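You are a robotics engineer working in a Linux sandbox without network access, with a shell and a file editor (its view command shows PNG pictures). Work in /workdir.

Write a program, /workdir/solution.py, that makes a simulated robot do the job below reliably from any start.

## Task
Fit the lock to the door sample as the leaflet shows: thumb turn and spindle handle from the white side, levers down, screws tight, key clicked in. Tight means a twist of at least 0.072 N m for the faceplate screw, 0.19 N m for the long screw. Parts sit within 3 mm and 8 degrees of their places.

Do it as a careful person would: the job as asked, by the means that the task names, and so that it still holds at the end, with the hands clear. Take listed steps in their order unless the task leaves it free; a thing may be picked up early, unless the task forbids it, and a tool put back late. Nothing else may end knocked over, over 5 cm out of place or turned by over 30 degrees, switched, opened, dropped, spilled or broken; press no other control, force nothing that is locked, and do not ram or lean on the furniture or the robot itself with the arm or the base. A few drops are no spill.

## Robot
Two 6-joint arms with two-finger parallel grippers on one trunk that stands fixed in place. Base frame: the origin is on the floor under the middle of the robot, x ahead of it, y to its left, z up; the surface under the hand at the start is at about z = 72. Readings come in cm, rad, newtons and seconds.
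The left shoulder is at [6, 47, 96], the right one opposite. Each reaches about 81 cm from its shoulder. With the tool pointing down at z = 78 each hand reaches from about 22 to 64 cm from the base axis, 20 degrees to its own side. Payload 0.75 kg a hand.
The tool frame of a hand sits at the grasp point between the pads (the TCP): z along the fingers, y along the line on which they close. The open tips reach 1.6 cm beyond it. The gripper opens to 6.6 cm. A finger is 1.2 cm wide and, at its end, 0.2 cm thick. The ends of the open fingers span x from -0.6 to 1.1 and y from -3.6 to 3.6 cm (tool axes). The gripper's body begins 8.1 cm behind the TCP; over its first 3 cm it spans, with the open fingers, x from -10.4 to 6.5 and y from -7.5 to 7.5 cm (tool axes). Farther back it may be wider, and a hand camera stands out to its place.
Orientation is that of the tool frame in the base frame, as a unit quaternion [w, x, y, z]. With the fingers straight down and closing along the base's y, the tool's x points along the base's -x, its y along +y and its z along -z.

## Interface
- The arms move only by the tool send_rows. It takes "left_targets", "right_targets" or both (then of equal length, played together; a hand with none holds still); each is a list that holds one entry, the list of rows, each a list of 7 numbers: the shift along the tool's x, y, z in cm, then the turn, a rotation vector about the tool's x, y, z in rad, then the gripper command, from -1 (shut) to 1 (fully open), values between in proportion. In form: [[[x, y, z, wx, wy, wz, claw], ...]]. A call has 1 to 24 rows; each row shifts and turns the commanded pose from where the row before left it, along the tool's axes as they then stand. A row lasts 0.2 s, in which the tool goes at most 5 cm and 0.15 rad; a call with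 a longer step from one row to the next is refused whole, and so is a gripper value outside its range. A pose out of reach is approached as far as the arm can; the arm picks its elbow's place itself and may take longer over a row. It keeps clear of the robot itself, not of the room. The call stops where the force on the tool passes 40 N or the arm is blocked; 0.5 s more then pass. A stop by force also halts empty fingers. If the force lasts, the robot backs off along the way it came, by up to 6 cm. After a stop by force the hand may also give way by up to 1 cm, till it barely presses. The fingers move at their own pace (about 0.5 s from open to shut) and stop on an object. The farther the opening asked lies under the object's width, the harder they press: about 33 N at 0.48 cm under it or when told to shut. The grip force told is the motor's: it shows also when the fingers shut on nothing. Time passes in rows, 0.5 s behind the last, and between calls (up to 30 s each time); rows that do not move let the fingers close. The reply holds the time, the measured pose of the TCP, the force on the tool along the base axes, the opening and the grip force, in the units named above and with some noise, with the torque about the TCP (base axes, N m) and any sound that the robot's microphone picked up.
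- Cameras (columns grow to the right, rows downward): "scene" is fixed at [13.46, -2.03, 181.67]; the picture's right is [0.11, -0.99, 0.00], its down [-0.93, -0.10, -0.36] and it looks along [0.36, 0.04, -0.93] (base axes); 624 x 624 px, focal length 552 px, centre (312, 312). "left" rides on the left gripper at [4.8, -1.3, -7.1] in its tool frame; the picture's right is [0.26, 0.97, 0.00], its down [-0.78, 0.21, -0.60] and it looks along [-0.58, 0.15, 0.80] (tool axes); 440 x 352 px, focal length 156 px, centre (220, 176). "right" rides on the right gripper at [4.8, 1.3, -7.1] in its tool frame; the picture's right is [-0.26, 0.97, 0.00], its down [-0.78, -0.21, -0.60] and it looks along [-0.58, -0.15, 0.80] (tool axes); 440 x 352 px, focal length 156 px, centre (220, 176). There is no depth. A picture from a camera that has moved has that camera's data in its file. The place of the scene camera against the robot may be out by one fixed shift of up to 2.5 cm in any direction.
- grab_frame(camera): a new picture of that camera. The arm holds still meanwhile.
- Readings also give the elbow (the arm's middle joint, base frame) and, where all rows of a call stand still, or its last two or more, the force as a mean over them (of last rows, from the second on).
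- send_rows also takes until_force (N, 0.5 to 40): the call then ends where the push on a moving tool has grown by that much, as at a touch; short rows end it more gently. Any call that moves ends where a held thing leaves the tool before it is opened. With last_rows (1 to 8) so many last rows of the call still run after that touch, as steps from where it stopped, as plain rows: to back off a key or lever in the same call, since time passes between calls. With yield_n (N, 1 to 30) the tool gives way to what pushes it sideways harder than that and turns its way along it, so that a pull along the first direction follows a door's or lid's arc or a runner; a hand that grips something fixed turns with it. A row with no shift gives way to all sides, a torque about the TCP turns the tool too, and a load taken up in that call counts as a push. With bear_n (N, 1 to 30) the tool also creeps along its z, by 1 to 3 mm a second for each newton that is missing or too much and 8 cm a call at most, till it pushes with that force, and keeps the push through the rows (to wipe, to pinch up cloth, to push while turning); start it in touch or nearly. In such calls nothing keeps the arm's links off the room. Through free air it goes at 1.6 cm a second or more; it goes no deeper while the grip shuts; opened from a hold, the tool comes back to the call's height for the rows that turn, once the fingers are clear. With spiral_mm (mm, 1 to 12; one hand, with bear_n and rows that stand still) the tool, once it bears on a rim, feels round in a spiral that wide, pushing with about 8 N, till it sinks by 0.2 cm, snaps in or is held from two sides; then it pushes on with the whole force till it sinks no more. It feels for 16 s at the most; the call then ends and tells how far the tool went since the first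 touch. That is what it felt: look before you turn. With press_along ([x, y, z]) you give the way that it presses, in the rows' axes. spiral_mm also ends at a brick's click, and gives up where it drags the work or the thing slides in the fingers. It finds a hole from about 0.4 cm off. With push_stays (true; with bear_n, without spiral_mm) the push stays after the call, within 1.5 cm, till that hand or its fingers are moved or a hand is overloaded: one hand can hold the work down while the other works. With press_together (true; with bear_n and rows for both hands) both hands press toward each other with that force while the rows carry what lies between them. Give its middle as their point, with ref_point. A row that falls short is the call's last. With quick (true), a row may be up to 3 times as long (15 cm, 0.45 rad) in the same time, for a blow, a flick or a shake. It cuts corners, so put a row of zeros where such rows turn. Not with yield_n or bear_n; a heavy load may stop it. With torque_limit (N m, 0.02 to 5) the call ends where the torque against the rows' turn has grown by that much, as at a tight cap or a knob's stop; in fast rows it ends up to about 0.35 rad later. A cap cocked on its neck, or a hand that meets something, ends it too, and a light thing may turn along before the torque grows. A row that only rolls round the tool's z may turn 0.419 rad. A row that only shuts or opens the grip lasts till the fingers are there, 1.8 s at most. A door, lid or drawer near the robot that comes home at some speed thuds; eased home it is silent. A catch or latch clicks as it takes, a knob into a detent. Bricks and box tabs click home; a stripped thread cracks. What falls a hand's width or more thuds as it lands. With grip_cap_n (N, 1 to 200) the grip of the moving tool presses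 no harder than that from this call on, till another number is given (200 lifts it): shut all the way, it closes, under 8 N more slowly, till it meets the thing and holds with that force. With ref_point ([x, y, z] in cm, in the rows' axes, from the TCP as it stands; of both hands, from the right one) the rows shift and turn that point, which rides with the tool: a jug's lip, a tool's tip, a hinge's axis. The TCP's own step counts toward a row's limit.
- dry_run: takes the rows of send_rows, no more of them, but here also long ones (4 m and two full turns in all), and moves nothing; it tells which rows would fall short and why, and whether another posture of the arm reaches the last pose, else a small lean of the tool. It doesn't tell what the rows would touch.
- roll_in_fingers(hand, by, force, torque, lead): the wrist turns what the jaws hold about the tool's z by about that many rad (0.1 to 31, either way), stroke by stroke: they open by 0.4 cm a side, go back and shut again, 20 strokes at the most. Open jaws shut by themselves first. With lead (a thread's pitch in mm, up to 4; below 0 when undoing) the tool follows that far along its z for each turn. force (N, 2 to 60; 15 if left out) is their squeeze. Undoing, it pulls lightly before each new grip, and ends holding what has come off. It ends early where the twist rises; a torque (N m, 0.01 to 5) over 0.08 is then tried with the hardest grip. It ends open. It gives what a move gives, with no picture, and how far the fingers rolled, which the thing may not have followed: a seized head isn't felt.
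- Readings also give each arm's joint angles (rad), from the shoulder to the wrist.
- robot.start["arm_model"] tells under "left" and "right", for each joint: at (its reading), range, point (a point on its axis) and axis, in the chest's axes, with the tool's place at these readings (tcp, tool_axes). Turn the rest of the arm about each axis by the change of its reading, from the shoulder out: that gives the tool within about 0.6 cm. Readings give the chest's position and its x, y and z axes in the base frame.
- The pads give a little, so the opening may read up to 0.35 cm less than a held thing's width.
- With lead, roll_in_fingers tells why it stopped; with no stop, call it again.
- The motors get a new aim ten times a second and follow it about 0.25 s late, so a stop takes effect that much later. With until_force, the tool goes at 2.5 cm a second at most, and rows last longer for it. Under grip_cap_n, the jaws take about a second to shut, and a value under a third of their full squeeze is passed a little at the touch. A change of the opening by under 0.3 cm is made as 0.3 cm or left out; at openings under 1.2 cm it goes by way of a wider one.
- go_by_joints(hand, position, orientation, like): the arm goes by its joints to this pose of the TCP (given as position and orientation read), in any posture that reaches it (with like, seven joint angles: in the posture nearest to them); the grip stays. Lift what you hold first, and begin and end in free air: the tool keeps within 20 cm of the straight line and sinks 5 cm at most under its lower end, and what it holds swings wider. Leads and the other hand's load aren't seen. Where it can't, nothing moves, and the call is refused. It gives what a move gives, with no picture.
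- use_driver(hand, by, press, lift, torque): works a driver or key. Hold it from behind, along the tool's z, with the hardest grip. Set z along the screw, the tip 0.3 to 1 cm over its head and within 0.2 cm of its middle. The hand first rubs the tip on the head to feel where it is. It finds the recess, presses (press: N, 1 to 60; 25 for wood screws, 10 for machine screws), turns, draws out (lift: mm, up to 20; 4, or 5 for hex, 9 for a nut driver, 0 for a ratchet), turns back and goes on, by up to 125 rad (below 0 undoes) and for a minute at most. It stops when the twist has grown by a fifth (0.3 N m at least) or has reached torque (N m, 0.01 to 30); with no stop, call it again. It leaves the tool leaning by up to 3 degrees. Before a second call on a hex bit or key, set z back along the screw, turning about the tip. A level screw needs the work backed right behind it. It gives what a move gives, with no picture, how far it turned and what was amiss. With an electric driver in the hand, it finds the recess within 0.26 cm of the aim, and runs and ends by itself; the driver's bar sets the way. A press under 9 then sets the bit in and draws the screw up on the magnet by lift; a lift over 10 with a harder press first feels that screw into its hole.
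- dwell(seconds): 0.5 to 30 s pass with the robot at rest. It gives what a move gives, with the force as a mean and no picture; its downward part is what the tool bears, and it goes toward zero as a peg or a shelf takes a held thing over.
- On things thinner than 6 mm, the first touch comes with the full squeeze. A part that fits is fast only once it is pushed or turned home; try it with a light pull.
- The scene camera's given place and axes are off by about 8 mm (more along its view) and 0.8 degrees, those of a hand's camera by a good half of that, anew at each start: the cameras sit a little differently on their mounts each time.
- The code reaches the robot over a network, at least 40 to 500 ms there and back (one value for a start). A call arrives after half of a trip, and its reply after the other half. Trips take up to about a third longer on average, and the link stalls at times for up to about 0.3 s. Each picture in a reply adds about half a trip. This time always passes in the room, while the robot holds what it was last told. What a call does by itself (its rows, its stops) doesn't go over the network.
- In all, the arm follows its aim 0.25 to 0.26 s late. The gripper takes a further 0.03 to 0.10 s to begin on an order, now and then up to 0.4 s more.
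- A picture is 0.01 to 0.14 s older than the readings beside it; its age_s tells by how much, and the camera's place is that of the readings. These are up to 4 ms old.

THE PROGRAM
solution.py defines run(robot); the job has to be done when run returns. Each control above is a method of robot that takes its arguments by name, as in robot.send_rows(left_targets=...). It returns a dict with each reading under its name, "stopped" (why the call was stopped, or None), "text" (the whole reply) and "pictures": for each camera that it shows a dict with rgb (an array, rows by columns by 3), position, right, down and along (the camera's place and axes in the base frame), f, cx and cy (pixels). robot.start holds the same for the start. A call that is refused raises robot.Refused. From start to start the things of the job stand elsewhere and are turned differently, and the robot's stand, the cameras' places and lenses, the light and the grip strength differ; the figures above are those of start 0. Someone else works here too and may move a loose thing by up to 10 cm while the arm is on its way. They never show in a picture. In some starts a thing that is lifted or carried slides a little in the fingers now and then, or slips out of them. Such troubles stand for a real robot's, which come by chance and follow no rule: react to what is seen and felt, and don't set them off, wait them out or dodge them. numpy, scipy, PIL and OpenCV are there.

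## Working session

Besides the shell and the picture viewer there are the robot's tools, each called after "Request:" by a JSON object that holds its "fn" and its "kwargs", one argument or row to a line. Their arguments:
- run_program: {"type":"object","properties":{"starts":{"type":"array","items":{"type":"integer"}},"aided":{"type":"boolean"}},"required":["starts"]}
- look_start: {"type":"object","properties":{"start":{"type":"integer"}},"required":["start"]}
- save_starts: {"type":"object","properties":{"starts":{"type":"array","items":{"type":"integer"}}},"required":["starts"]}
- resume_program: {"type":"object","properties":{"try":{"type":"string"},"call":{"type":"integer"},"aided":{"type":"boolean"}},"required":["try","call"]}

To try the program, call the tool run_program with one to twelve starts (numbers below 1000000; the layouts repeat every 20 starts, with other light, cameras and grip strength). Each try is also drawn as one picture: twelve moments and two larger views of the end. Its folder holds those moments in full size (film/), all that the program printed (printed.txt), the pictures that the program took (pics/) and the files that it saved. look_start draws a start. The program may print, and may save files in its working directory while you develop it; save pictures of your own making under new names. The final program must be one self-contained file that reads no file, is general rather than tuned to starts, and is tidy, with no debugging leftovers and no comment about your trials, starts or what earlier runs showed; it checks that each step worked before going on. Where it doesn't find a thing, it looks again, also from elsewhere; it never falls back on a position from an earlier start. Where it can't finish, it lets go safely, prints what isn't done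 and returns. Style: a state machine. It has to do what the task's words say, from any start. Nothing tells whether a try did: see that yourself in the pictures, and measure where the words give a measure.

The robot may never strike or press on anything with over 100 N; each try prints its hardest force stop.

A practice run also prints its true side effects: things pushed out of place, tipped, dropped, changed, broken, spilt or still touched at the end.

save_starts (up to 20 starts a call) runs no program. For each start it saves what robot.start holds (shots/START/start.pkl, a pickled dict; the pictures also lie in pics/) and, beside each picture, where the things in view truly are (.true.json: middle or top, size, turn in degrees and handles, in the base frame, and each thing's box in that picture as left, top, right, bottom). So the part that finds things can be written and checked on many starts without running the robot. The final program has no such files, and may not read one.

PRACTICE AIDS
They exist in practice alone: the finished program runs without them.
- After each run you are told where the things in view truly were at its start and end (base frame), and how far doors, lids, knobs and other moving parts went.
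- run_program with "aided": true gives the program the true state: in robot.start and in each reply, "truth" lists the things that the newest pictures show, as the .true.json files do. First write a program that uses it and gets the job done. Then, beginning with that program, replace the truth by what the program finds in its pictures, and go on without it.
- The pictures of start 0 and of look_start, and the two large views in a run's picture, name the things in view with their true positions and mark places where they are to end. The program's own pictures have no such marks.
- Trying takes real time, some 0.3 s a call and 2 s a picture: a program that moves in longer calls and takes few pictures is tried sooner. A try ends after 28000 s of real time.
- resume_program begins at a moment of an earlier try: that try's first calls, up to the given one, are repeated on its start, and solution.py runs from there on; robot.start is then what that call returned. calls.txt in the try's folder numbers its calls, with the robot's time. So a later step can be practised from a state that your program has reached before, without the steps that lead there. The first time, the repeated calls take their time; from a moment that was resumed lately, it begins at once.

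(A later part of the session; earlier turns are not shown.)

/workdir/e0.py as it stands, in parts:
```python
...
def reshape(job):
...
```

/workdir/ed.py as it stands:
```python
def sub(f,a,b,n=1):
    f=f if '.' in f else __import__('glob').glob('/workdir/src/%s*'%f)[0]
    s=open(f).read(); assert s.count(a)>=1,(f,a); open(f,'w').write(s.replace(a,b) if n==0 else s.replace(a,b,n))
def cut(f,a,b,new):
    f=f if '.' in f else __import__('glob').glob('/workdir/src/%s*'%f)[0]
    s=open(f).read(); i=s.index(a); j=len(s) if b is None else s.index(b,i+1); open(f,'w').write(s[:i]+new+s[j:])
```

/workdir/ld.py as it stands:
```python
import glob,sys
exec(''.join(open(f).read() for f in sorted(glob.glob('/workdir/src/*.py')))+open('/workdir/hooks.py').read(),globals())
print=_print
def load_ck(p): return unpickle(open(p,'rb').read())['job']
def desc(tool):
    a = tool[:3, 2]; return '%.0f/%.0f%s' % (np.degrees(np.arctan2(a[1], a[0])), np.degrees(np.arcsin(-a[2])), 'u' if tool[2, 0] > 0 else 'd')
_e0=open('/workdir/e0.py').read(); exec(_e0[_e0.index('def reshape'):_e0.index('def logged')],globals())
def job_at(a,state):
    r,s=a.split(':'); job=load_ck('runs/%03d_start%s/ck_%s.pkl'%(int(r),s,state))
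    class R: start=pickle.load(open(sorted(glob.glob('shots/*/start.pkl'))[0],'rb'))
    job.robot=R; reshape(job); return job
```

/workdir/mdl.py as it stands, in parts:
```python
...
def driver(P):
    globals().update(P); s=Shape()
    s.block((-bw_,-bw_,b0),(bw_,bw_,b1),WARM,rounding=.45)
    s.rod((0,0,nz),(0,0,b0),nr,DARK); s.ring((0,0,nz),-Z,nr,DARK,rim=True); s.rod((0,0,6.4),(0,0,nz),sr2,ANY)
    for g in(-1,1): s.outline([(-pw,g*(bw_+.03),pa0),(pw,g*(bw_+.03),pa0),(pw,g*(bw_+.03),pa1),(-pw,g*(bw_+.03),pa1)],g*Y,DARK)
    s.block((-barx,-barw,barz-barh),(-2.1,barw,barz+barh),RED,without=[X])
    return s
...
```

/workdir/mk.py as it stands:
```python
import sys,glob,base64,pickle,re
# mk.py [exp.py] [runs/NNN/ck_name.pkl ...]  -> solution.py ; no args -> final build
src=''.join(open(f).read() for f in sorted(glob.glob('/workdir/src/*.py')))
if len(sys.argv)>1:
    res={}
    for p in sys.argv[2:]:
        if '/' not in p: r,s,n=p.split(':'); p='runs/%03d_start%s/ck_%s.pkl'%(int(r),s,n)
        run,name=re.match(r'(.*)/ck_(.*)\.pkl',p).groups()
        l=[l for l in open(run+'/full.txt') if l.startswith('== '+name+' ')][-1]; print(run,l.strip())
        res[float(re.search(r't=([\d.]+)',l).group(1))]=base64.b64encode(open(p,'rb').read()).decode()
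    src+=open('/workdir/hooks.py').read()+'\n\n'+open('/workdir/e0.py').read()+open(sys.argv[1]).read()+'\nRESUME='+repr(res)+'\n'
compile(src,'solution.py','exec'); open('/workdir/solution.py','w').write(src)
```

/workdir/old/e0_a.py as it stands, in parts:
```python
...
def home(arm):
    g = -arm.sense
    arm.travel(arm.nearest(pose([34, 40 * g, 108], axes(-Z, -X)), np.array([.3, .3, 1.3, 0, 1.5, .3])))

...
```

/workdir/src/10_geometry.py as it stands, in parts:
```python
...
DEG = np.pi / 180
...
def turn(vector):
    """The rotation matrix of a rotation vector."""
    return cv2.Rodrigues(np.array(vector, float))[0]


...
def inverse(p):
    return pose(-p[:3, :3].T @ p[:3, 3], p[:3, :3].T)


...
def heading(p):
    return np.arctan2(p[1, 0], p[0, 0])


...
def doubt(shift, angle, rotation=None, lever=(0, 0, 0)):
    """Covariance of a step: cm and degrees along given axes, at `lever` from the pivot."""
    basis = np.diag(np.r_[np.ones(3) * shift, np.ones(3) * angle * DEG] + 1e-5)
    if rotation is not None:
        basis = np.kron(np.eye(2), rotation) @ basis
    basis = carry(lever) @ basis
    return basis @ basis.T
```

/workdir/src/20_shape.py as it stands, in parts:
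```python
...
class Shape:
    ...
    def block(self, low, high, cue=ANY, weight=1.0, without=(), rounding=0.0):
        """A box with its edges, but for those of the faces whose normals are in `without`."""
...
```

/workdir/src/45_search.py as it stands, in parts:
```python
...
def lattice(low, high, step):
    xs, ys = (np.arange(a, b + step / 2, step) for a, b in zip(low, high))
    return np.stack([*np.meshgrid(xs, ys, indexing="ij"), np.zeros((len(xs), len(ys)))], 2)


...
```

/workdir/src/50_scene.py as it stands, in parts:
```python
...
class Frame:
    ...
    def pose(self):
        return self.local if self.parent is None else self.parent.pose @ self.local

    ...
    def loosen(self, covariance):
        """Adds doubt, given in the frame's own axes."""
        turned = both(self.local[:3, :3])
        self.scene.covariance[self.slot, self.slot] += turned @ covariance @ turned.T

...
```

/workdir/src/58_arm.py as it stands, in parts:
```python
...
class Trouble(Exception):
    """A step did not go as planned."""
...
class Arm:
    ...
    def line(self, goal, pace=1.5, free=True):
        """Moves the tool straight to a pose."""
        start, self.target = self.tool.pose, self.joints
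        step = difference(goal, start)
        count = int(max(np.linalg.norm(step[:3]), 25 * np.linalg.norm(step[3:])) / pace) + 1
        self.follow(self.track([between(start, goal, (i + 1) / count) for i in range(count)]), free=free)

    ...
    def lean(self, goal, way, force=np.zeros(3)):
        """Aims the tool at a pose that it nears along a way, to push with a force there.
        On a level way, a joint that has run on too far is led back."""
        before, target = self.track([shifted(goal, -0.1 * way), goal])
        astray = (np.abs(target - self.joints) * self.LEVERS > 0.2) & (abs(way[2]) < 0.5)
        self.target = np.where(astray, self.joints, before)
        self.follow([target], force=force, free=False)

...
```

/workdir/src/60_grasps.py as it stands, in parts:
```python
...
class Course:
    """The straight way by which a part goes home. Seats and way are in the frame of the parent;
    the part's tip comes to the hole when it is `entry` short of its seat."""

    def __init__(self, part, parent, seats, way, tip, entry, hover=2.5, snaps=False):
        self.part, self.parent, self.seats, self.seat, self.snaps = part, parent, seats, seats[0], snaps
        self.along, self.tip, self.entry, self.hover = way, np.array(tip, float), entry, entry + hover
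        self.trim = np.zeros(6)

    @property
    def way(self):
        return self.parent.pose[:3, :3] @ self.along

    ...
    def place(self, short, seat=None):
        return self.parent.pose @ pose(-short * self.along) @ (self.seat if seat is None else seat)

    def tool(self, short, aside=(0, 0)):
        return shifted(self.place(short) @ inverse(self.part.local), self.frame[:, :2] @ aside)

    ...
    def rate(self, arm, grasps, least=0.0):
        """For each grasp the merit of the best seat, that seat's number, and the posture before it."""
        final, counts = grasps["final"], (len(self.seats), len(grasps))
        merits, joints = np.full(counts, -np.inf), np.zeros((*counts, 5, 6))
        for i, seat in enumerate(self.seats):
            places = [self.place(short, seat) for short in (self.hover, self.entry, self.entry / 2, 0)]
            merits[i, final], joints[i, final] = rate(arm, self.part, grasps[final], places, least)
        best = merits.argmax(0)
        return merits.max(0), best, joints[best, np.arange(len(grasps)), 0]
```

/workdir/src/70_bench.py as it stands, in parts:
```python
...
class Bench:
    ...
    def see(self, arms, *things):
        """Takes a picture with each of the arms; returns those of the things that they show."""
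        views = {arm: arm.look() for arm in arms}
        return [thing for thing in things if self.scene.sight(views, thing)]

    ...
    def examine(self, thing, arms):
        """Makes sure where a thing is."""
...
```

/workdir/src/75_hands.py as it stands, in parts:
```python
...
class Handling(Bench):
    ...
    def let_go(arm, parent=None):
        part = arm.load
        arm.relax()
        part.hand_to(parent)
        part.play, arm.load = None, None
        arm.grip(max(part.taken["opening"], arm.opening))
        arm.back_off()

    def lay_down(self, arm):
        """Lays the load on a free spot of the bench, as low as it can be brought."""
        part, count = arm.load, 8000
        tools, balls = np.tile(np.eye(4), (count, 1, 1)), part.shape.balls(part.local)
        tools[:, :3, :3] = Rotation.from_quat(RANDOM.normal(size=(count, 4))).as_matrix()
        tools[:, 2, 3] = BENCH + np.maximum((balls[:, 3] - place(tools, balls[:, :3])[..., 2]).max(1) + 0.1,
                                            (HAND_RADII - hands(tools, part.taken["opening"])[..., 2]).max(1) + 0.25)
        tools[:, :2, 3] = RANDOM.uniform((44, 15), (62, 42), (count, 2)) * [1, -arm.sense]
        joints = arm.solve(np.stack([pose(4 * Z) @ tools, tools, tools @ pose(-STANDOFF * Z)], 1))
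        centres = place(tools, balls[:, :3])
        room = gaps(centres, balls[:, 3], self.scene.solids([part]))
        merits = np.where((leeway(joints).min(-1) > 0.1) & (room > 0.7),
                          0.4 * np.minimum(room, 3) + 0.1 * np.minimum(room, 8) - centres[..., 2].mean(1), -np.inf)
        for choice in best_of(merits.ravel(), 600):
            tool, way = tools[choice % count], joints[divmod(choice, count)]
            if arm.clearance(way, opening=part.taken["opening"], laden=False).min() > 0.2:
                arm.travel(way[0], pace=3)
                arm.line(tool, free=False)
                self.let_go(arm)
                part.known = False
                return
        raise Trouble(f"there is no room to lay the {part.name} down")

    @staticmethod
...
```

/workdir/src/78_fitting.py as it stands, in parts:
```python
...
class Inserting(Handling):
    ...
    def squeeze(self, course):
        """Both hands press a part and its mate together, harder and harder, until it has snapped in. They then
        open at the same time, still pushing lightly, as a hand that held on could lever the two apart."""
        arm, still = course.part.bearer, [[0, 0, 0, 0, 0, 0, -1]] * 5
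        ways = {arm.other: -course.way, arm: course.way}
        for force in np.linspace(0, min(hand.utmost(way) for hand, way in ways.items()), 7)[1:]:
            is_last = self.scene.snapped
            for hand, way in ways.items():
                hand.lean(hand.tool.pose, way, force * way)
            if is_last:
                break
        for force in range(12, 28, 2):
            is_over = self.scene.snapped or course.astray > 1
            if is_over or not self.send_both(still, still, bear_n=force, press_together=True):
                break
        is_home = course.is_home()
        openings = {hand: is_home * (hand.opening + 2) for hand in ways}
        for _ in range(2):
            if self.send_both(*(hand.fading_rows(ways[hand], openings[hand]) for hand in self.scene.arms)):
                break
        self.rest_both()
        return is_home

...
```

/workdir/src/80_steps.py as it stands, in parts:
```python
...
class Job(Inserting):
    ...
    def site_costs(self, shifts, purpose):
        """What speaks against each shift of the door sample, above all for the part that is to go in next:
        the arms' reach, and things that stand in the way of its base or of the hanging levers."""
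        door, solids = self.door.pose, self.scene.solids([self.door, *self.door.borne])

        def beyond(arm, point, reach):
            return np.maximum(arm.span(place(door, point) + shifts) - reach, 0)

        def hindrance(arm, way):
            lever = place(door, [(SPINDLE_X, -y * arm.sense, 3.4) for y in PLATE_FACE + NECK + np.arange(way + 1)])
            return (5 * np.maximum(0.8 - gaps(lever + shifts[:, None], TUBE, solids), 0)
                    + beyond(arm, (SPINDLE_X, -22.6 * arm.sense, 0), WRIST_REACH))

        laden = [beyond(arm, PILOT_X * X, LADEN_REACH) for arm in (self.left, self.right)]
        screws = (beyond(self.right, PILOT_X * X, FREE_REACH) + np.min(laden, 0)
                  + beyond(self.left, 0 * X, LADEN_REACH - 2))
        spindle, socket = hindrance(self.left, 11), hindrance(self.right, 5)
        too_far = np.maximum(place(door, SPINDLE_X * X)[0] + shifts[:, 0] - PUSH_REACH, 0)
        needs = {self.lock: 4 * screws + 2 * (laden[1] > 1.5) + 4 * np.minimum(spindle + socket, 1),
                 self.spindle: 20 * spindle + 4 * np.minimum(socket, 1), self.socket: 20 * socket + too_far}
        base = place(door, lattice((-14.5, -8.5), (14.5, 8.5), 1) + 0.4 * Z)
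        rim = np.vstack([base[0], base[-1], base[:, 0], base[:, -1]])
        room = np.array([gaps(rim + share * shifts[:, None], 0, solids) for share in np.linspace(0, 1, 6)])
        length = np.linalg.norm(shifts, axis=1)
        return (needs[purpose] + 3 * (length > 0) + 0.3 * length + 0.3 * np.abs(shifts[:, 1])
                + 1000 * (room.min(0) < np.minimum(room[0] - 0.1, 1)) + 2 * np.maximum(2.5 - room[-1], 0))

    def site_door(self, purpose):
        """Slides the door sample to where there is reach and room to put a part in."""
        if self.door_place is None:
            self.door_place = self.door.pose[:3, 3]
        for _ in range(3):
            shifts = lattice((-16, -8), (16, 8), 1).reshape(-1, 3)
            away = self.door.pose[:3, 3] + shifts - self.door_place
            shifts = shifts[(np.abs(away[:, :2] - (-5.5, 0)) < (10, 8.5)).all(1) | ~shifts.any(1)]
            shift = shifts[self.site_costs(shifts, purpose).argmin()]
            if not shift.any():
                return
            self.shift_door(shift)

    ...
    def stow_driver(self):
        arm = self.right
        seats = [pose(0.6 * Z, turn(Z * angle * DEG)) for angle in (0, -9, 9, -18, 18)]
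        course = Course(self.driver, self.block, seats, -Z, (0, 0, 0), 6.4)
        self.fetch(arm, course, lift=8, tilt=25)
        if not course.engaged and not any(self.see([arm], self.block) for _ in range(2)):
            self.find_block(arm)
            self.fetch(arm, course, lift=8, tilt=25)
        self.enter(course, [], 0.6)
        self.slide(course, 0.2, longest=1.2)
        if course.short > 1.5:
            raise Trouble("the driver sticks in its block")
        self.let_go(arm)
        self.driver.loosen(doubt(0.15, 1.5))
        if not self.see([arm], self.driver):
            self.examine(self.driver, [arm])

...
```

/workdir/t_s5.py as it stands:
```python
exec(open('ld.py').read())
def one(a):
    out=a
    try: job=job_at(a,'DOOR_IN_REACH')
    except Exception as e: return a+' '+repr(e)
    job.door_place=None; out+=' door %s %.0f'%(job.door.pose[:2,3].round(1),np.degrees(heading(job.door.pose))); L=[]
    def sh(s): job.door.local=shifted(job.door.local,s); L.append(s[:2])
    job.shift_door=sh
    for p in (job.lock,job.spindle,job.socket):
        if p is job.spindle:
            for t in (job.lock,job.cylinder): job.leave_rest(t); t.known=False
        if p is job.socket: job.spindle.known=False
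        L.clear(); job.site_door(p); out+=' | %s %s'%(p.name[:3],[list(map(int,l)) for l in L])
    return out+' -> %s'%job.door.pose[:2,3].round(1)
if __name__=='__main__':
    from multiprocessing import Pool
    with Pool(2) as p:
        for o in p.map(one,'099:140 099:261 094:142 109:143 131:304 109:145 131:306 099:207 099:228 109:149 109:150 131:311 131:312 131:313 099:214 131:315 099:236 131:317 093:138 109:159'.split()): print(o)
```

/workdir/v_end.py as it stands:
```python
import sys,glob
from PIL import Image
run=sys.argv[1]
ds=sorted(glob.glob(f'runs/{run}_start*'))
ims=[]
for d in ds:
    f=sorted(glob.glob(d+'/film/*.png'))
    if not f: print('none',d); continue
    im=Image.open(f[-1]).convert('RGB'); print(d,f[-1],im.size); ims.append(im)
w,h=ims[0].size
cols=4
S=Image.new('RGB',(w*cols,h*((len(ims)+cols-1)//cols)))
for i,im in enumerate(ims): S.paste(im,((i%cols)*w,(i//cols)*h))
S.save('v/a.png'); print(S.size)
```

```bash
cd /workdir && python3 - <<'EOF'
from ed import *
sub('78_fit','''            is_last = self.scene.snapped
            for hand, way in ways.items():
                hand.lean(hand.tool.pose, way, force * way)
            if is_last:
                break
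        for force in range(12, 28, 2):
            is_over = self.scene.snapped or course.astray > 1
''','''            for hand, way in ways.items():
                hand.lean(hand.tool.pose, way, force * way)
        for force in range(13, 28, 2):
            is_over = self.scene.snapped and force > 15 or course.astray > 1
''')
sub('78_fit','''harder and harder, until it has snapped in. They then
        open at the same time''','''firmly, and harder until it has snapped in. They then
        open at the same time''')
sub('60_gr','''    """The straight way by which a part goes home. Seats and way are in the frame of the parent;
    the part's tip comes to the hole when it is `entry` short of its seat."""

    def __init__(self, part, parent, seats, way, tip, entry, hover=2.5, snaps=False):''','''    """The straight way by which a part goes home. Seats and way are in the frame of the parent, and each seat
    may have a cost; the part's tip comes to the hole when it is `entry` short of its seat."""

    def __init__(self, part, parent, seats, way, tip, entry, hover=2.5, snaps=False, costs=0):''')
sub('60_gr','''        self.trim = np.zeros(6)
''','''        self.trim, self.costs = np.zeros(6), np.reshape(costs, (-1, 1))
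''')
sub('60_gr','''        best = merits.argmax(0)
        return merits.max(0), best''','''        merits -= self.costs
        best = merits.argmax(0)
        return merits.max(0), best''')
sub('80_st','''        arm = self.right
        seats = [pose(0.6 * Z, turn(Z * angle * DEG)) for angle in (0, -9, 9, -18, 18)]
        course = Course(self.driver, self.block, seats, -Z, (0, 0, 0), 6.4)
''','''        arm, angles = self.right, np.arange(-16, 17, 8)
        seats = [pose(0.6 * Z, turn(Z * angle * DEG)) for angle in angles]
        course = Course(self.driver, self.block, seats, -Z, (0, 0, 0), 6.4, costs=0.006 * angles ** 2)
''')
sub('80_st','''        self.let_go(arm)
        self.driver.loosen(doubt(0.15, 1.5))
        if not self.see([arm], self.driver):
            self.examine(self.driver, [arm])
''','''        if abs(heading(inverse(course.place(0)) @ self.driver.pose)) > 4 * DEG:
            arm.line(course.tool(course.short + 0.1), free=False)
        self.let_go(arm)
        self.driver.loosen(doubt(0.15, [1.5, 1.5, 10]))
        if not self.see([arm], self.driver):
            self.examine(self.driver, [arm])
        if abs(heading(inverse(self.block.pose) @ self.driver.pose)) > 23 * DEG:
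            raise Trouble("the driver has turned in its block")
''')
sub('80_st','''        length = np.linalg.norm(shifts, axis=1)
        return (needs[purpose] + 3 * (length > 0) + 0.3 * length + 0.3 * np.abs(shifts[:, 1])''','''        return (needs[purpose] + 0.3 * np.linalg.norm(shifts, axis=1) + 0.3 * np.abs(shifts[:, 1])''')
sub('80_st','''        """Slides the door sample to where there is reach and room to put a part in."""''','''        """Slides the door sample to where there is reach and room to put a part in, as long as that is worth it."""''')
sub('80_st','''        for _ in range(3):
            shifts = lattice((-16''','''        for effort in (3, 12, 12):
            shifts = lattice((-16''')
sub('80_st','''shifts[self.site_costs(shifts, purpose).argmin()]''','''shifts[np.argmin(self.site_costs(shifts, purpose) + effort * shifts.any(1))]''')
EOF
python3 t_s5.py | head -8; grep -n -A12 "not where it was" runs/145_start408/full.txt | cut -c1-160 | head -20;  grep -B5 "TROUBLE" runs/145_start408/full.txt | cut -c1-160; for s in 410 411; do grep -v "^ ~c" runs/145_start$s/full.txt | sed -n '/^== SPINDLE/,/^== ROOM_FOR_SOCKET/p' | cut -c1-170; done; for s in 402 411; do grep -v "^ ~c" runs/145_start$s/full.txt | sed -n '/^== DRIVE_FAR/,/^== STOW /p;/^== DRIVE_LONG/,/^== STOW_/p' | grep -v "^  fit"| cut -c1-200; done
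```

```text
099:140 door [51.8  0. ] -0 | loc [[-13, 0]] | spi [] | soc [] -> [38.8  0. ]
099:261 door [51.7 -4.6] 0 | loc [[-14, 0]] | spi [] | soc [] -> [37.7 -4.6]
094:142 door [56.8  5.3] 0 | loc [[-8, 0]] | spi [[3, 0]] | soc [[-7, 0]] -> [44.8  5.3]
109:143 door [57.1 -0.2] -0 | loc [[-12, 0]] | spi [[7, 0]] | soc [[-7, 0]] -> [45.1 -0.2]
131:304 door [57. -5.] 0 | loc [[-9, 1]] | spi [[5, 0]] | soc [[-8, 0]] -> [45. -4.]
109:145 door [57.  5.] 0 | loc [[-14, -1]] | spi [] | soc [] -> [43.  4.]
131:306 door [52.6 10.8] 1 | loc [[-10, 0]] | spi [] | soc [] -> [42.6 10.8]
099:207 door [57.  -4.7] 0 | loc [[-13, -2]] | spi [] | soc [] -> [44.  -6.7]
100: TROUBLE c566 the socket handle is not where it was < clasp take pick fetch fit_level fit_socket
101:Could not snap the socket handle on: the socket handle is not where it was
102-  fit233 c580 r socket handle 0.06/139 [0.01 -0.03 0.01 | 0.0 -0.0 0.9] chi 0.8 UNSEEN
103-  fit234 c582 r socket handle 0.06/153 [0.05 -0.03 -0.01 | 0.0 0.0 1.1] chi 1.0 UNSEEN
104- noted socket handle [ 35.9 -30.9  73. ] -160
105- took r socket handle w1.78 -159/75u q[ 0.3  0.7  1.8  0.1  1.  -0. ]
106- took l socket handle w1.61 -111/15u q[0.5 0.6 1.4 1.4 1.3 0.3]
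107-  fit255 c643 rl socket handle 0.79/199 [0.03 -0.03 -0.05 | 1.0 1.9 -1.6] chi 2.0 SHIFT(0.71)
108-  fit257 c646 rl socket handle 0.81/198 [0.08 -0.27 0.14 | 2.3 1.0 -0.0] chi 1.1 SHIFT(0.73)
109- took r socket handle w1.65 99/20u q[0.8 0.8 0.9 1.3 1.  2. ]
110-  fit265 c659 rl socket handle 0.76/175 [-0.09 -0.45 0.40 | 0.3 2.7 2.0] chi 2.2 SHIFT(0.36)
111- enter [-0.12  0.12 -0.18] [-0.07  0.04  0.51] 88/43u
112- slide 0.79@0(-1,-0) 0.26@0(1,0)
113- squeeze socket handle -87/33u 88/43u [48.9   5.92 84.32] [49.62 -9.03 84.91]
 final [-0.03  0.31 -0.11]
== ROOM_FOR_SOCKET  call 560  t=1147.7  cpu 74
== SOCKET  call 560  t=1147.7  cpu 74
  fit229 c562 r socket handle 0.51/23 [0.33 4.04 0.03 | 0.0 -0.0 19.8] chi 5.0 SHIFT(0.05)
  fit230 c566 r socket handle 0.06/145 [-0.04 -0.01 0.02 | 0.0 -0.0 0.1] chi 0.3 UNSEEN
 TROUBLE c566 the socket handle is not where it was < clasp take pick fetch fit_level fit_socket
== SPINDLE  call 505  t=1089.3  cpu 93
 took l spindle handle w1.80 17/90d q[-0.   0.6  2.   0.   0.6  0.4]
 took r spindle handle w1.66 109/19u q[0.6 0.7 1.1 1.4 1.2 0.7]
  [538] stopped in row 6 (right hand): the held thing left the tool; the commanded pose is now the measured one
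 TROUBLE c539 stopped in row 6 (right hand): the held thing left the tool; the commanded pose is now the measured one < send follow travel hand_over fetch fit_level fit_s
Could not put the spindle handle in from the white side: stopped in row 6 (right hand): the held thing left the tool; the commanded pose is now the measured one
 noted spindle handle [37.3 26.1 73. ] -98
 took l spindle handle w1.80 175/90d q[ 0.5  0.6  1.8  0.   0.7 -1.2]
 took r spindle handle w1.58 61/53u q[ 1.1  0.7  1.   0.   0.8 -1.6]
 took l spindle handle w1.68 -102/27u q[0.8 0.6 1.2 1.2 0.9 1.5]
  fit269 c631 lr spindle handle 0.77/281 [-0.20 0.22 -0.09 | 0.9 2.0 -2.9] chi 1.9 SHIFT(0.36)
 enter [ 0.03  0.09 -0.23] [-0.06  0.05  0.73] -85/39u
 slide 6.32@0(1,-0) 5.49@0(-1,-1) 4.57@0(0,0) 3.75@0(1,-0) 2.96@0(-0,-1) 2.17@0(-0,-0) 1.31@0(0,0) 0.37@0(0,0)
 press -0.00@2(0,0) -0.02@3(0,-1) -0.02@5(0,-1) -0.03@7(0,-1)
 seat [ 0.05 -0.    0.03] []
 final [-0.04  0.28 -0.13]
== ROOM_FOR_SOCKET  call 657  t=1398.9  cpu 115
== SPINDLE  call 464  t=849.6  cpu 76
 took l spindle handle w1.82 -51/90d q[0.2 0.5 2.1 0.  0.6 0.2]
  [476] stopped in row 7 (left hand): the held thing left the tool; the commanded pose is now the measured one
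 TROUBLE c477 stopped in row 7 (left hand): the held thing left the tool; the commanded pose is now the measured one < send follow line pick fetch fit_level fit_spindle
Could not put the spindle handle in from the white side: stopped in row 7 (left hand): the held thing left the tool; the commanded pose is now the measured one
 noted spindle handle [38.3 34.9 73. ] 9
 took l spindle handle w1.80 -64/90d q[0.2 0.5 2.1 0.  0.6 0.3]
  fit222 c534 rl spindle handle 0.73/355 [-0.23 -0.18 -0.13 | 2.9 -1.0 -2.6] chi 1.2 SHIFT(0.62)
 took r spindle handle w1.58 99/49u q[0.6 0.3 1.6 0.8 1.  0.8]
 took l spindle handle w1.78 -78/19u q[0.9 0.4 1.5 1.7 0.4 0.9]
 enter [-0.38 -0.06 -0.17] [-0.03 -0.06  0.66] -89/45u
 slide 6.57@0(-2,-1) 6.00@0(1,-1) 5.17@0(-0,-0) 4.39@0(-0,-0) 3.58@0(-0,-0) 2.80@0(-0,-1) 2.08@0(0,-1) 1.40@0(1,-1) 0.81@0(-0,-1) 0.11@0(0,0)
 press 0.02@2(-0,-0) 0.02@3(-0,-0) 0.03@5(0,-0) 0.02@6(2,-2)
  fit246 c592 lr spindle handle 0.64/130 [-0.08 -0.05 -0.02 | -1.1 0.2 -0.7] chi 0.9 SHIFT(0.49)
 seat [-0.05 -0.05  0.03] []
 final [ 0.1   0.3  -0.09]
== ROOM_FOR_SOCKET  call 597  t=1082.4  cpu 101
== DRIVE_FAR  call 225  t=413.3  cpu 38
 took r driver w4.14 22/10d q[ 0.2  0.5  2.2 -0.3 -0.9  0.1]
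 took l driver w4.14 -106/13u q[0.3 0.6 1.5 1.5 1.4 1.2]
 enter [-0.08 -0.18 -0.07] [ 0.04 -0.02  0.11] 0/3u
 enter [ 0.04 -0.02  0.11] [ 0.05 -0.02  0.11] 0/3u
  [279] heard: click
 press -0.12@2(1,-0) -0.20@4(0,0) -0.32@7(0,0) -0.47@10(0,0) -0.76@13(-0,0) -0.77@16(-0,0)
 press -0.77@16(-1,0) -0.78@16(-1,0)
 draw_bit -0.69@0(-2,-1) 0.68@0(-1,4)
== DRIVE_NEAR  call 285  t=536.5  cpu 52
 enter [-0.03 -0.02 -0.31] [ 0.03 -0.03  0.21] 0/4u
 enter [ 0.03 -0.03  0.21] [ 0.04 -0.02  0.21] -0/4u
  [304] heard: click
 press -0.23@2(0,-0) -0.34@4(0,-0) -0.44@7(0,-0) -0.63@10(0,-0) -0.85@13(-0,-0) -0.86@16(0,0)
 press -0.86@16(0,0) -0.86@16(0,0)
 draw_bit -0.75@0(0,-0) 0.11@0(2,1)
== STOW  call 309  t=575.5  cpu 56
== DRIVE_LONG  call 475  t=877.0  cpu 88
 took r driver w4.14 -49/11u q[ 0.6  0.9  1.5 -1.5  1.4 -0.8]
 enter [ 0.03  0.03 -0.17] [ 0.04 -0.01  0.1 ] 10/10u
 enter [ 0.04 -0.01  0.1 ] [ 0.02 -0.03  0.12] 10/10u
  [506] heard: click
 press -0.13@2(0,-0) -0.18@4(0,-0) -0.29@7(0,-0) -0.49@10(0,-0) -0.73@13(0,0) -0.74@16(0,-0)
 press -0.74@16(0,-0) -0.74@16(0,-0)
 draw_bit -0.70@0(-0,0) -0.00@0(1,-2)
== STOW_AGAIN  call 511  t=939.9  cpu 94
== DRIVE_FAR  call 217  t=416.5  cpu 43
 took r driver w4.15 -19/9u q[ 0.5  0.8  1.6 -2.1  0.9 -0.6]
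 enter [-0.05 -0.09 -0.26] [ 0.03 -0.05  0.07] -1/10u
  [247] heard: click
 press -0.08@2(0,-0) -0.10@4(0,-0) -0.21@7(1,-0) -0.36@10(1,-0) -0.61@13(0,-0) -0.68@16(-0,-0)
 press -0.68@16(-0,-0) -0.68@16(-0,-0)
 draw_bit -0.39@0(-1,0) -0.10@0(0,-2)
== DRIVE_NEAR  call 253  t=483.8  cpu 49
 enter [-0.02 -0.1  -0.29] [-0.05 -0.06  0.06] -1/10u
  [270] heard: click
 press -0.09@2(-1,-0) -0.14@4(-1,-0) -0.25@7(-1,-0) -0.44@10(-1,-0) -0.72@13(-1,-0) -0.72@16(-1,-0)
 press -0.72@16(-1,-0) -0.72@16(-1,-0)
 draw_bit -0.69@0(-2,-0) 0.40@0(-1,-3)
== STOW  call 275  t=521.4  cpu 54
== DRIVE_LONG  call 385  t=705.1  cpu 69
 took r driver w4.15 -20/8u q[ 0.5  0.9  1.6 -2.1  1.  -0.6]
 enter [-0.04  0.12  0.03] [0.05 0.01 0.08] 0/10u
  [414] heard: click
 press -0.09@2(1,0) -0.14@4(1,-0) -0.35@7(0,0) -0.53@10(1,0) -0.70@13(1,1)
 press -0.70@16(1,1) -0.71@16(1,1)
 draw_bit -0.67@0(-1,0) 0.35@0(2,-3)
== STOW_AGAIN  call 419  t=766.1  cpu 75
```

```bash
cd /workdir && python3 v_end.py 145; python3 mk.py e9.py
```

```text
runs/145_start402 runs/145_start402/film/11_1627s.png (640, 400)
runs/145_start403 runs/145_start403/film/11_1520s.png (640, 400)
runs/145_start408 runs/145_start408/film/11_1599s.png (640, 400)
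runs/145_start410 runs/145_start410/film/11_1821s.png (640, 400)
runs/145_start411 runs/145_start411/film/11_1442s.png (640, 400)
runs/145_start416 runs/145_start416/film/11_1783s.png (640, 400)
runs/145_start418 runs/145_start418/film/11_1560s.png (640, 400)
(2560, 800)
```

View /workdir/v/a.png

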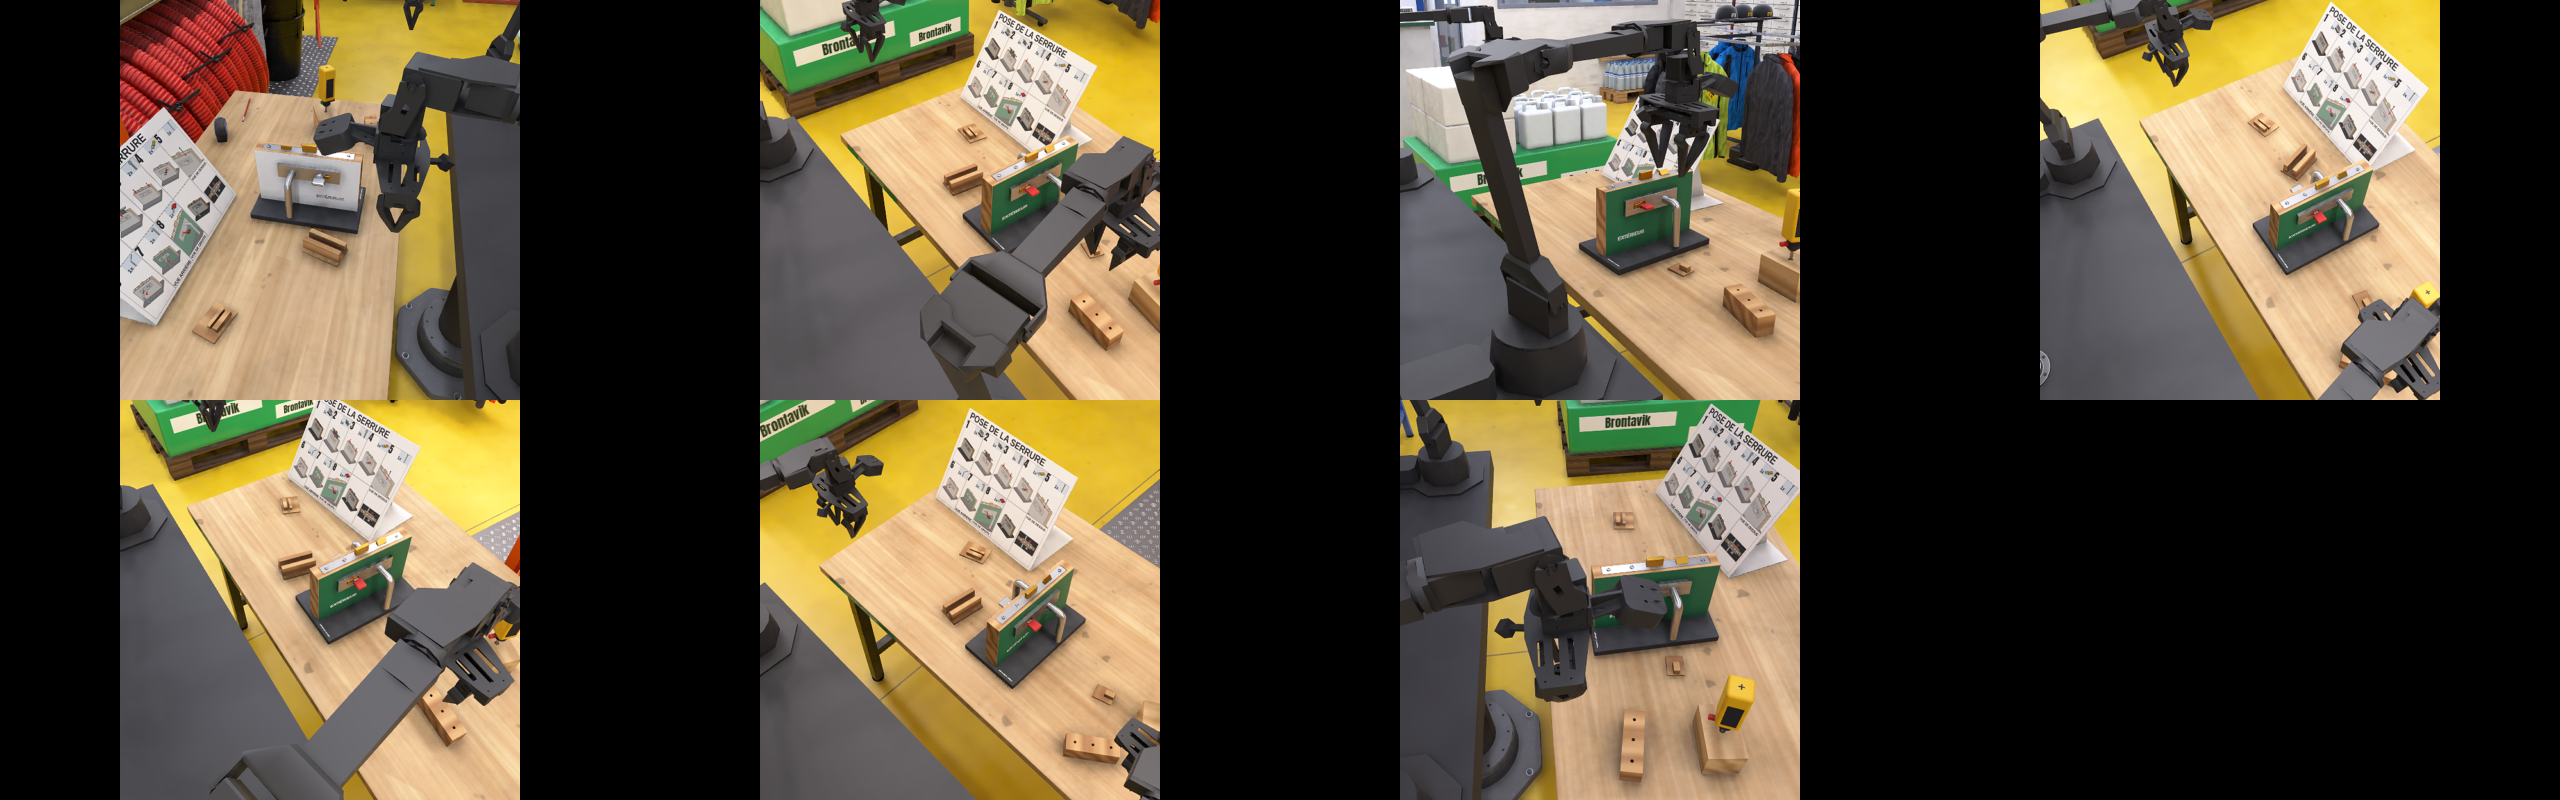

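Request:
{"fn": "run_program", "kwargs": {
  "starts": [400,401,404,405,407,409,412]
}}

```text
start 400: the program ran to its end; ended at 1384 s after 749 calls; force stops 0; side effects: none; picture: runs/146_start400/film.png
truly, at the start (base frame, cm): mortise lock middle [51.9, 18.2, 77.5], turned -72.0 degrees; lock cylinder middle [58.0, 41.4, 74.5], turned -154.0 degrees; spindle handle middle [43.4, 37.2, 72.9], turned 12.0 degrees; socket handle middle [35.9, -19.5, 72.9], turned 26.0 degrees; door key middle [68.4, -18.6, 74.4], turned -98.0 degrees; faceplate screw middle [49.0, -37.5, 76.8], turned -57.0 degrees; long screw middle [51.1, -40.8, 75.4], turned -57.0 degrees; door sample middle [52.0, 0.0, 81.2], turned -90.0 degrees; screw stand middle [49.0, -37.5, 74.2], turned -57.0 degrees; lock holder middle [51.9, 18.2, 74.0], turned -72.0 degrees; electric cross screwdriver middle [68.3, -35.5, 87.9], turned -77.0 degrees
truly, at the end (base frame, cm): mortise lock middle [50.1, 0.2, 87.7], turned -90.0 degrees; lock cylinder middle [46.2, 1.8, 85.4], turned -92.0 degrees; spindle handle middle [53.6, 2.2, 80.5], turned -92.0 degrees; socket handle middle [53.7, -5.5, 80.5], turned -8.0 degrees; door key middle [46.7, -3.0, 85.5], turned -163.0 degrees; faceplate screw middle [40.0, 0.2, 89.7], turned -44.0 degrees; long screw middle [44.9, 0.1, 88.0], turned -90.0 degrees; screw stand middle [49.0, -37.5, 74.2], turned -57.0 degrees; electric cross screwdriver middle [68.4, -35.4, 87.9], turned -85.0 degrees; way bar (green end pushed in: it drives in; red: o middle [68.0, -35.5, 82.8], slid to 0.5 (shut -0.5, open 0.5); cylinder rest middle [58.5, 40.4, 73.0], turned -87.0 degrees; lock holder middle [51.9, 18.0, 74.0], turned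 -72.0 degrees
truly, parts that move: way bar (green end pushed in: it drives in; red: o slides from -5 (shut) to 5 (open) mm: 5 at the start, 5 to 5 on the way, 5 at the end; electric cross screwdriver shaft turns from 0 (shut) to 360 (open) degrees: -0 at the start, -6755.6 to -0 on the way, -6755.6 at the end
c749 The lock is fitted.

start 401: the program ran to its end; ended at 1282 s after 738 calls; force stops 0; side effects: none; picture: runs/146_start401/film.png
truly, at the start (base frame, cm): mortise lock middle [51.2, 12.8, 77.5], turned -69.0 degrees; lock cylinder middle [49.5, 31.5, 74.5], turned -153.0 degrees; spindle handle middle [37.1, 30.6, 72.9], turned -2.0 degrees; socket handle middle [35.1, -19.9, 72.9], turned 4.0 degrees; door key middle [50.5, -25.0, 74.4], turned -93.0 degrees; faceplate screw middle [47.1, -31.7, 76.8], turned -81.0 degrees; faceplate screw middle [47.7, -35.7, 76.8], turned -81.0 degrees; long screw middle [48.3, -39.7, 75.4], turned -81.0 degrees; electric cross screwdriver middle [59.7, -37.1, 87.9], turned -76.0 degrees; screw stand middle [47.7, -35.7, 74.2], turned -81.0 degrees; key rest middle [50.5, -25.2, 73.0], turned -93.0 degrees; door sample middle [52.0, -5.0, 81.2], turned -90.0 degrees; way bar (green end pushed in: it drives in; red: o middle [59.2, -37.2, 82.8], slid to 0.5 (shut -0.5, open 0.5); electric cross screwdriver shaft middle [59.7, -37.0, 77.5], turned to -0.0 degrees (shut 0.0, open 360.0); tool block middle [59.8, -37.0, 75.5], turned -76.0 degrees; lock holder middle [51.2, 12.8, 74.0], turned -69.0 degrees
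truly, at the end (base frame, cm): mortise lock middle [50.3, -4.8, 87.7], turned -89.0 degrees; lock cylinder middle [46.2, -3.2, 85.4], turned -91.0 degrees; spindle handle middle [53.7, -2.8, 80.5], turned -5.0 degrees; socket handle middle [54.1, -10.5, 80.5], turned 5.0 degrees; door key middle [46.9, -8.1, 85.5], turned -149.0 degrees; faceplate screw middle [40.2, -5.0, 89.7], turned -160.0 degrees; faceplate screw middle [60.4, -4.6, 89.7], turned 170.0 degrees; long screw middle [45.1, -4.9, 88.0], turned 171.0 degrees; electric cross screwdriver middle [60.0, -37.0, 87.9], turned -68.0 degrees; way bar (green end pushed in: it drives in; red: o middle [59.5, -37.2, 82.9], slid to 0.5 (shut -0.5, open 0.5); screw stand middle [47.7, -35.7, 74.2], turned -82.0 degrees; electric cross screwdriver shaft middle [59.9, -37.0, 77.5], turned to -6924.0 degrees (shut 0.0, open 360.0); cylinder rest middle [50.0, 30.6, 73.0], turned -86.0 degrees; tool block middle [59.8, -37.0, 75.5], turned -76.0 degrees; key rest middle [50.5, -25.2, 73.0], turned -93.0 degrees
truly, parts that move: way bar (green end pushed in: it drives in; red: o slides from -5 (shut) to 5 (open) mm: 5 at the start, 5 to 5 on the way, 5 at the end; electric cross screwdriver shaft turns from 0 (shut) to 360 (open) degrees: -0 at the start, -6924 to -0 on the way, -6924 at the end
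c738 The lock is fitted.

start 404: the program ran to its end; ended at 1419 s after 812 calls; force stops 0; side effects: none; picture: runs/146_start404/film.png
truly, at the start (base frame, cm): mortise lock middle [48.1, 12.3, 77.5], turned -116.0 degrees; lock cylinder middle [65.7, 34.1, 74.5], turned -122.0 degrees; spindle handle middle [50.6, 36.4, 72.9], turned 19.0 degrees; socket handle middle [49.7, -21.6, 72.9], turned 27.0 degrees; door key middle [67.1, -17.9, 74.4], turned -87.0 degrees; faceplate screw middle [44.6, -31.4, 76.8], turned -88.0 degrees; faceplate screw middle [44.7, -35.4, 76.8], turned -88.0 degrees; long screw middle [44.8, -39.4, 75.4], turned -88.0 degrees; lock holder middle [48.1, 12.3, 74.0], turned -116.0 degrees; door sample middle [57.0, -5.0, 81.2], turned -90.0 degrees
truly, at the end (base frame, cm): mortise lock middle [55.2, -4.8, 87.7], turned -91.0 degrees; lock cylinder middle [51.2, -3.1, 85.4], turned -93.0 degrees; spindle handle middle [58.7, -2.9, 80.5], turned -91.0 degrees; socket handle middle [58.5, -10.6, 80.5], turned -135.0 degrees; door key middle [51.6, -8.1, 85.5], turned -156.0 degrees; faceplate screw middle [45.0, -4.7, 89.7], turned -164.0 degrees; faceplate screw middle [65.2, -4.9, 89.7], turned 134.0 degrees; long screw middle [50.0, -4.8, 88.0], turned 168.0 degrees; screw stand middle [44.7, -35.4, 74.2], turned -88.0 degrees; electric cross screwdriver middle [70.9, -31.1, 87.9], turned -95.0 degrees
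truly, parts that move: way bar (green end pushed in: it drives in; red: o slides from -5 (shut) to 5 (open) mm: 5 at the start, 5 to 5 on the way, 5 at the end; electric cross screwdriver shaft turns from 0 (shut) to 360 (open) degrees: -0 at the start, -6778.5 to -0 on the way, -6778.5 at the end
c812 The lock is fitted.

start 405: the program ran to its end; ended at 1426 s after 810 calls; force stops 0; side effects: none; picture: runs/146_start405/film.png
truly, at the start (base frame, cm): mortise lock middle [54.8, 26.2, 77.5], turned -106.0 degrees; lock cylinder middle [55.3, 42.5, 74.5], turned -175.0 degrees; spindle handle middle [39.7, 40.7, 72.9], turned -7.0 degrees; socket handle middle [52.7, -14.6, 72.9], turned 21.0 degrees; door key middle [67.0, -17.1, 74.4], turned -93.0 degrees; faceplate screw middle [44.6, -28.0, 76.8], turned -104.0 degrees; faceplate screw middle [43.7, -31.9, 76.8], turned -104.0 degrees; long screw middle [42.7, -35.8, 75.4], turned -104.0 degrees; door sample middle [57.0, 5.0, 81.2], turned -90.0 degrees; lock holder middle [54.8, 26.2, 74.0], turned -106.0 degrees; electric cross screwdriver middle [57.4, -27.1, 87.9], turned -79.0 degrees; way bar (green end pushed in: it drives in; red: o middle [57.0, -27.2, 82.8], slid to 0.5 (shut -0.5, open 0.5); screw stand middle [43.7, -31.9, 74.2], turned -104.0 degrees; cylinder rest middle [55.4, 41.4, 73.0], turned -108.0 degrees
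truly, at the end (base frame, cm): mortise lock middle [55.1, 4.8, 87.7], turned -90.0 degrees; lock cylinder middle [51.1, 6.4, 85.4], turned -92.0 degrees; spindle handle middle [58.5, 6.8, 80.5], turned -93.0 degrees; socket handle middle [58.6, -0.9, 80.5], turned 0.0 degrees; door key middle [51.6, 1.4, 85.5], turned -157.0 degrees; faceplate screw middle [44.9, 4.7, 89.7], turned 118.0 degrees; faceplate screw middle [65.1, 4.9, 89.7], turned 124.0 degrees; long screw middle [49.9, 4.7, 88.0], turned -68.0 degrees; electric cross screwdriver middle [57.3, -26.9, 87.9], turned -88.0 degrees; screw stand middle [43.6, -31.9, 74.2], turned -104.0 degrees; way bar (green end pushed in: it drives in; red: o middle [56.9, -27.0, 82.8], slid to 0.5 (shut -0.5, open 0.5); cylinder rest middle [55.4, 41.4, 73.0], turned -108.0 degrees; tool block middle [57.6, -27.1, 75.5], turned -80.0 degrees; lock holder middle [54.7, 26.2, 74.0], turned -106.0 degrees
truly, parts that move: way bar (green end pushed in: it drives in; red: o slides from -5 (shut) to 5 (open) mm: 5 at the start, 5 to 5 on the way, 5 at the end; electric cross screwdriver shaft turns from 0 (shut) to 360 (open) degrees: -0 at the start, -6855.2 to -0 on the way, -6855.2 at the end
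c810 The lock is fitted.

start 407: the program ran to its end; ended at 1792 s after 785 calls; force stops 0; side effects: none; picture: runs/146_start407/film.png
truly, at the start (base frame, cm): mortise lock middle [54.2, 16.2, 77.5], turned -78.0 degrees; lock cylinder middle [57.5, 32.1, 74.5], turned -174.0 degrees; spindle handle middle [44.7, 33.9, 72.9], turned -8.0 degrees; socket handle middle [40.8, -21.8, 72.9], turned 27.0 degrees; door key middle [62.3, -28.9, 74.4], turned -91.0 degrees; faceplate screw middle [44.7, -31.1, 76.8], turned -94.0 degrees; screw stand middle [44.4, -35.0, 74.2], turned -94.0 degrees; door sample middle [57.0, -5.0, 81.2], turned -90.0 degrees; electric cross screwdriver middle [71.2, -36.1, 87.9], turned -81.0 degrees; key rest middle [62.3, -29.1, 73.0], turned -91.0 degrees; way bar (green end pushed in: it drives in; red: o middle [70.7, -36.2, 82.8], slid to 0.5 (shut -0.5, open 0.5); lock holder middle [54.2, 16.2, 74.0], turned -78.0 degrees
truly, at the end (base frame, cm): mortise lock middle [55.0, -5.3, 87.7], turned -90.0 degrees; lock cylinder middle [51.1, -3.6, 85.4], turned -92.0 degrees; spindle handle middle [58.5, -3.3, 80.5], turned -89.0 degrees; socket handle middle [58.5, -11.0, 80.5], turned -154.0 degrees; door key middle [51.5, -8.5, 85.5], turned -167.0 degrees; faceplate screw middle [45.0, -5.2, 89.7], turned 73.0 degrees; faceplate screw middle [65.2, -5.3, 89.7], turned 151.0 degrees; long screw middle [49.8, -5.2, 88.0], turned 171.0 degrees; screw stand middle [44.5, -35.1, 74.2], turned -93.0 degrees; electric cross screwdriver middle [71.0, -36.2, 87.9], turned -90.0 degrees; cylinder rest middle [57.6, 31.0, 73.0], turned -107.0 degrees; way bar (green end pushed in: it drives in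; red: o middle [70.6, -36.1, 82.8], slid to 0.5 (shut -0.5, open 0.5)
truly, parts that move: way bar (green end pushed in: it drives in; red: o slides from -5 (shut) to 5 (open) mm: 5 at the start, 5 to 5 on the way, 5 at the end; electric cross screwdriver shaft turns from 0 (shut) to 360 (open) degrees: -0 at the start, -6854.1 to -0 on the way, -6854 at the end
c178 Could not put the lock into its mortise: the lock sticks in its mortise
c785 The lock is fitted.

start 409: the program ran to its end; ended at 1416 s after 749 calls; force stops 0; side effects: none; picture: runs/146_start409/film.png
truly, at the start (base frame, cm): mortise lock middle [53.4, 19.5, 77.5], turned -100.0 degrees; lock cylinder middle [57.4, 38.4, 74.5], turned -123.0 degrees; spindle handle middle [40.6, 34.6, 72.9], turned -32.0 degrees; socket handle middle [44.9, -19.2, 72.9], turned 33.0 degrees; door key middle [59.3, -14.9, 74.4], turned -119.0 degrees; faceplate screw middle [48.2, -33.7, 76.8], turned -104.0 degrees; faceplate screw middle [47.3, -37.6, 76.8], turned -104.0 degrees; long screw middle [46.3, -41.5, 75.4], turned -104.0 degrees; door sample middle [52.0, 0.0, 81.2], turned -90.0 degrees; lock holder middle [53.4, 19.5, 74.0], turned -100.0 degrees; key rest middle [59.2, -15.0, 73.0], turned -119.0 degrees; screw stand middle [47.3, -37.6, 74.2], turned -104.0 degrees; electric cross screwdriver middle [65.7, -34.1, 87.9], turned -88.0 degrees; cylinder rest middle [58.3, 37.8, 73.0], turned -56.0 degrees; way bar (green end pushed in: it drives in; red: o middle [65.2, -34.1, 82.8], slid to 0.5 (shut -0.5, open 0.5)
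truly, at the end (base frame, cm): mortise lock middle [50.5, 0.2, 87.7], turned -89.0 degrees; lock cylinder middle [46.4, 1.8, 85.4], turned -91.0 degrees; spindle handle middle [54.0, 2.2, 80.5], turned -93.0 degrees; socket handle middle [53.9, -5.5, 80.5], turned -6.0 degrees; door key middle [47.0, -3.0, 85.5], turned -169.0 degrees; faceplate screw middle [40.4, 0.0, 89.7], turned -176.0 degrees; faceplate screw middle [60.6, 0.3, 89.7], turned 158.0 degrees; long screw middle [45.3, 0.1, 88.0], turned 169.0 degrees; screw stand middle [47.3, -37.6, 74.2], turned -104.0 degrees; electric cross screwdriver middle [65.6, -33.9, 87.9], turned -89.0 degrees; way bar (green end pushed in: it drives in; red: o middle [65.2, -34.0, 82.8], slid to 0.5 (shut -0.5, open 0.5); cylinder rest middle [58.3, 37.8, 73.0], turned -56.0 degrees; electric cross screwdriver shaft middle [65.8, -34.1, 77.5], turned to -6915.1 degrees (shut 0.0, open 360.0); lock holder middle [53.4, 19.5, 74.0], turned -100.0 degrees
truly, parts that move: way bar (green end pushed in: it drives in; red: o slides from -5 (shut) to 5 (open) mm: 5 at the start, 5 to 5 on the way, 5 at the end; electric cross screwdriver shaft turns from 0 (shut) to 360 (open) degrees: -0 at the start, -6915.1 to -0 on the way, -6915.1 at the end
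c749 The lock is fitted.

start 412: the program ran to its end; ended at 1508 s after 739 calls; force stops 0; side effects: none; picture: runs/146_start412/film.png
truly, at the start (base frame, cm): mortise lock middle [39.9, 17.8, 77.5], turned -106.0 degrees; lock cylinder middle [56.3, 26.3, 74.5], turned -143.0 degrees; spindle handle middle [37.3, 38.8, 72.9], turned -8.0 degrees; socket handle middle [41.2, -18.1, 72.9], turned -10.0 degrees; door key middle [54.8, -20.4, 74.4], turned -53.0 degrees; faceplate screw middle [48.7, -28.5, 76.8], turned -111.0 degrees; faceplate screw middle [47.3, -32.2, 76.8], turned -111.0 degrees; long screw middle [45.9, -36.0, 75.4], turned -111.0 degrees; door sample middle [52.0, 0.0, 81.2], turned -90.0 degrees; lock holder middle [39.9, 17.8, 74.0], turned -106.0 degrees; screw stand middle [47.3, -32.2, 74.2], turned -111.0 degrees; key rest middle [54.9, -20.5, 73.0], turned -53.0 degrees; electric cross screwdriver middle [66.4, -36.1, 87.9], turned -69.0 degrees; cylinder rest middle [56.9, 25.5, 73.0], turned -76.0 degrees
truly, at the end (base frame, cm): mortise lock middle [50.0, -0.2, 87.7], turned -89.0 degrees; lock cylinder middle [46.0, 1.4, 85.4], turned -91.0 degrees; spindle handle middle [53.5, 1.8, 80.5], turned -69.0 degrees; socket handle middle [53.6, -5.9, 80.5], turned 2.0 degrees; door key middle [46.6, -3.4, 85.5], turned -170.0 degrees; faceplate screw middle [39.9, -0.3, 89.7], turned -170.0 degrees; faceplate screw middle [60.1, -0.1, 89.7], turned -121.0 degrees; long screw middle [44.8, -0.2, 88.0], turned 171.0 degrees; screw stand middle [47.3, -32.3, 74.2], turned -110.0 degrees; electric cross screwdriver middle [66.6, -36.1, 87.9], turned -62.0 degrees; lock holder middle [39.9, 17.8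, 74.0], turned -106.0 degrees; key rest middle [54.9, -20.5, 73.0], turned -53.0 degrees
truly, parts that move: way bar (green end pushed in: it drives in; red: o slides from -5 (shut) to 5 (open) mm: 5 at the start, 5 to 5 on the way, 5 at the end; electric cross screwdriver shaft turns from 0 (shut) to 360 (open) degrees: -0 at the start, -6765.9 to -0 on the way, -6765.8 at the end
c739 The lock is fitted.
```

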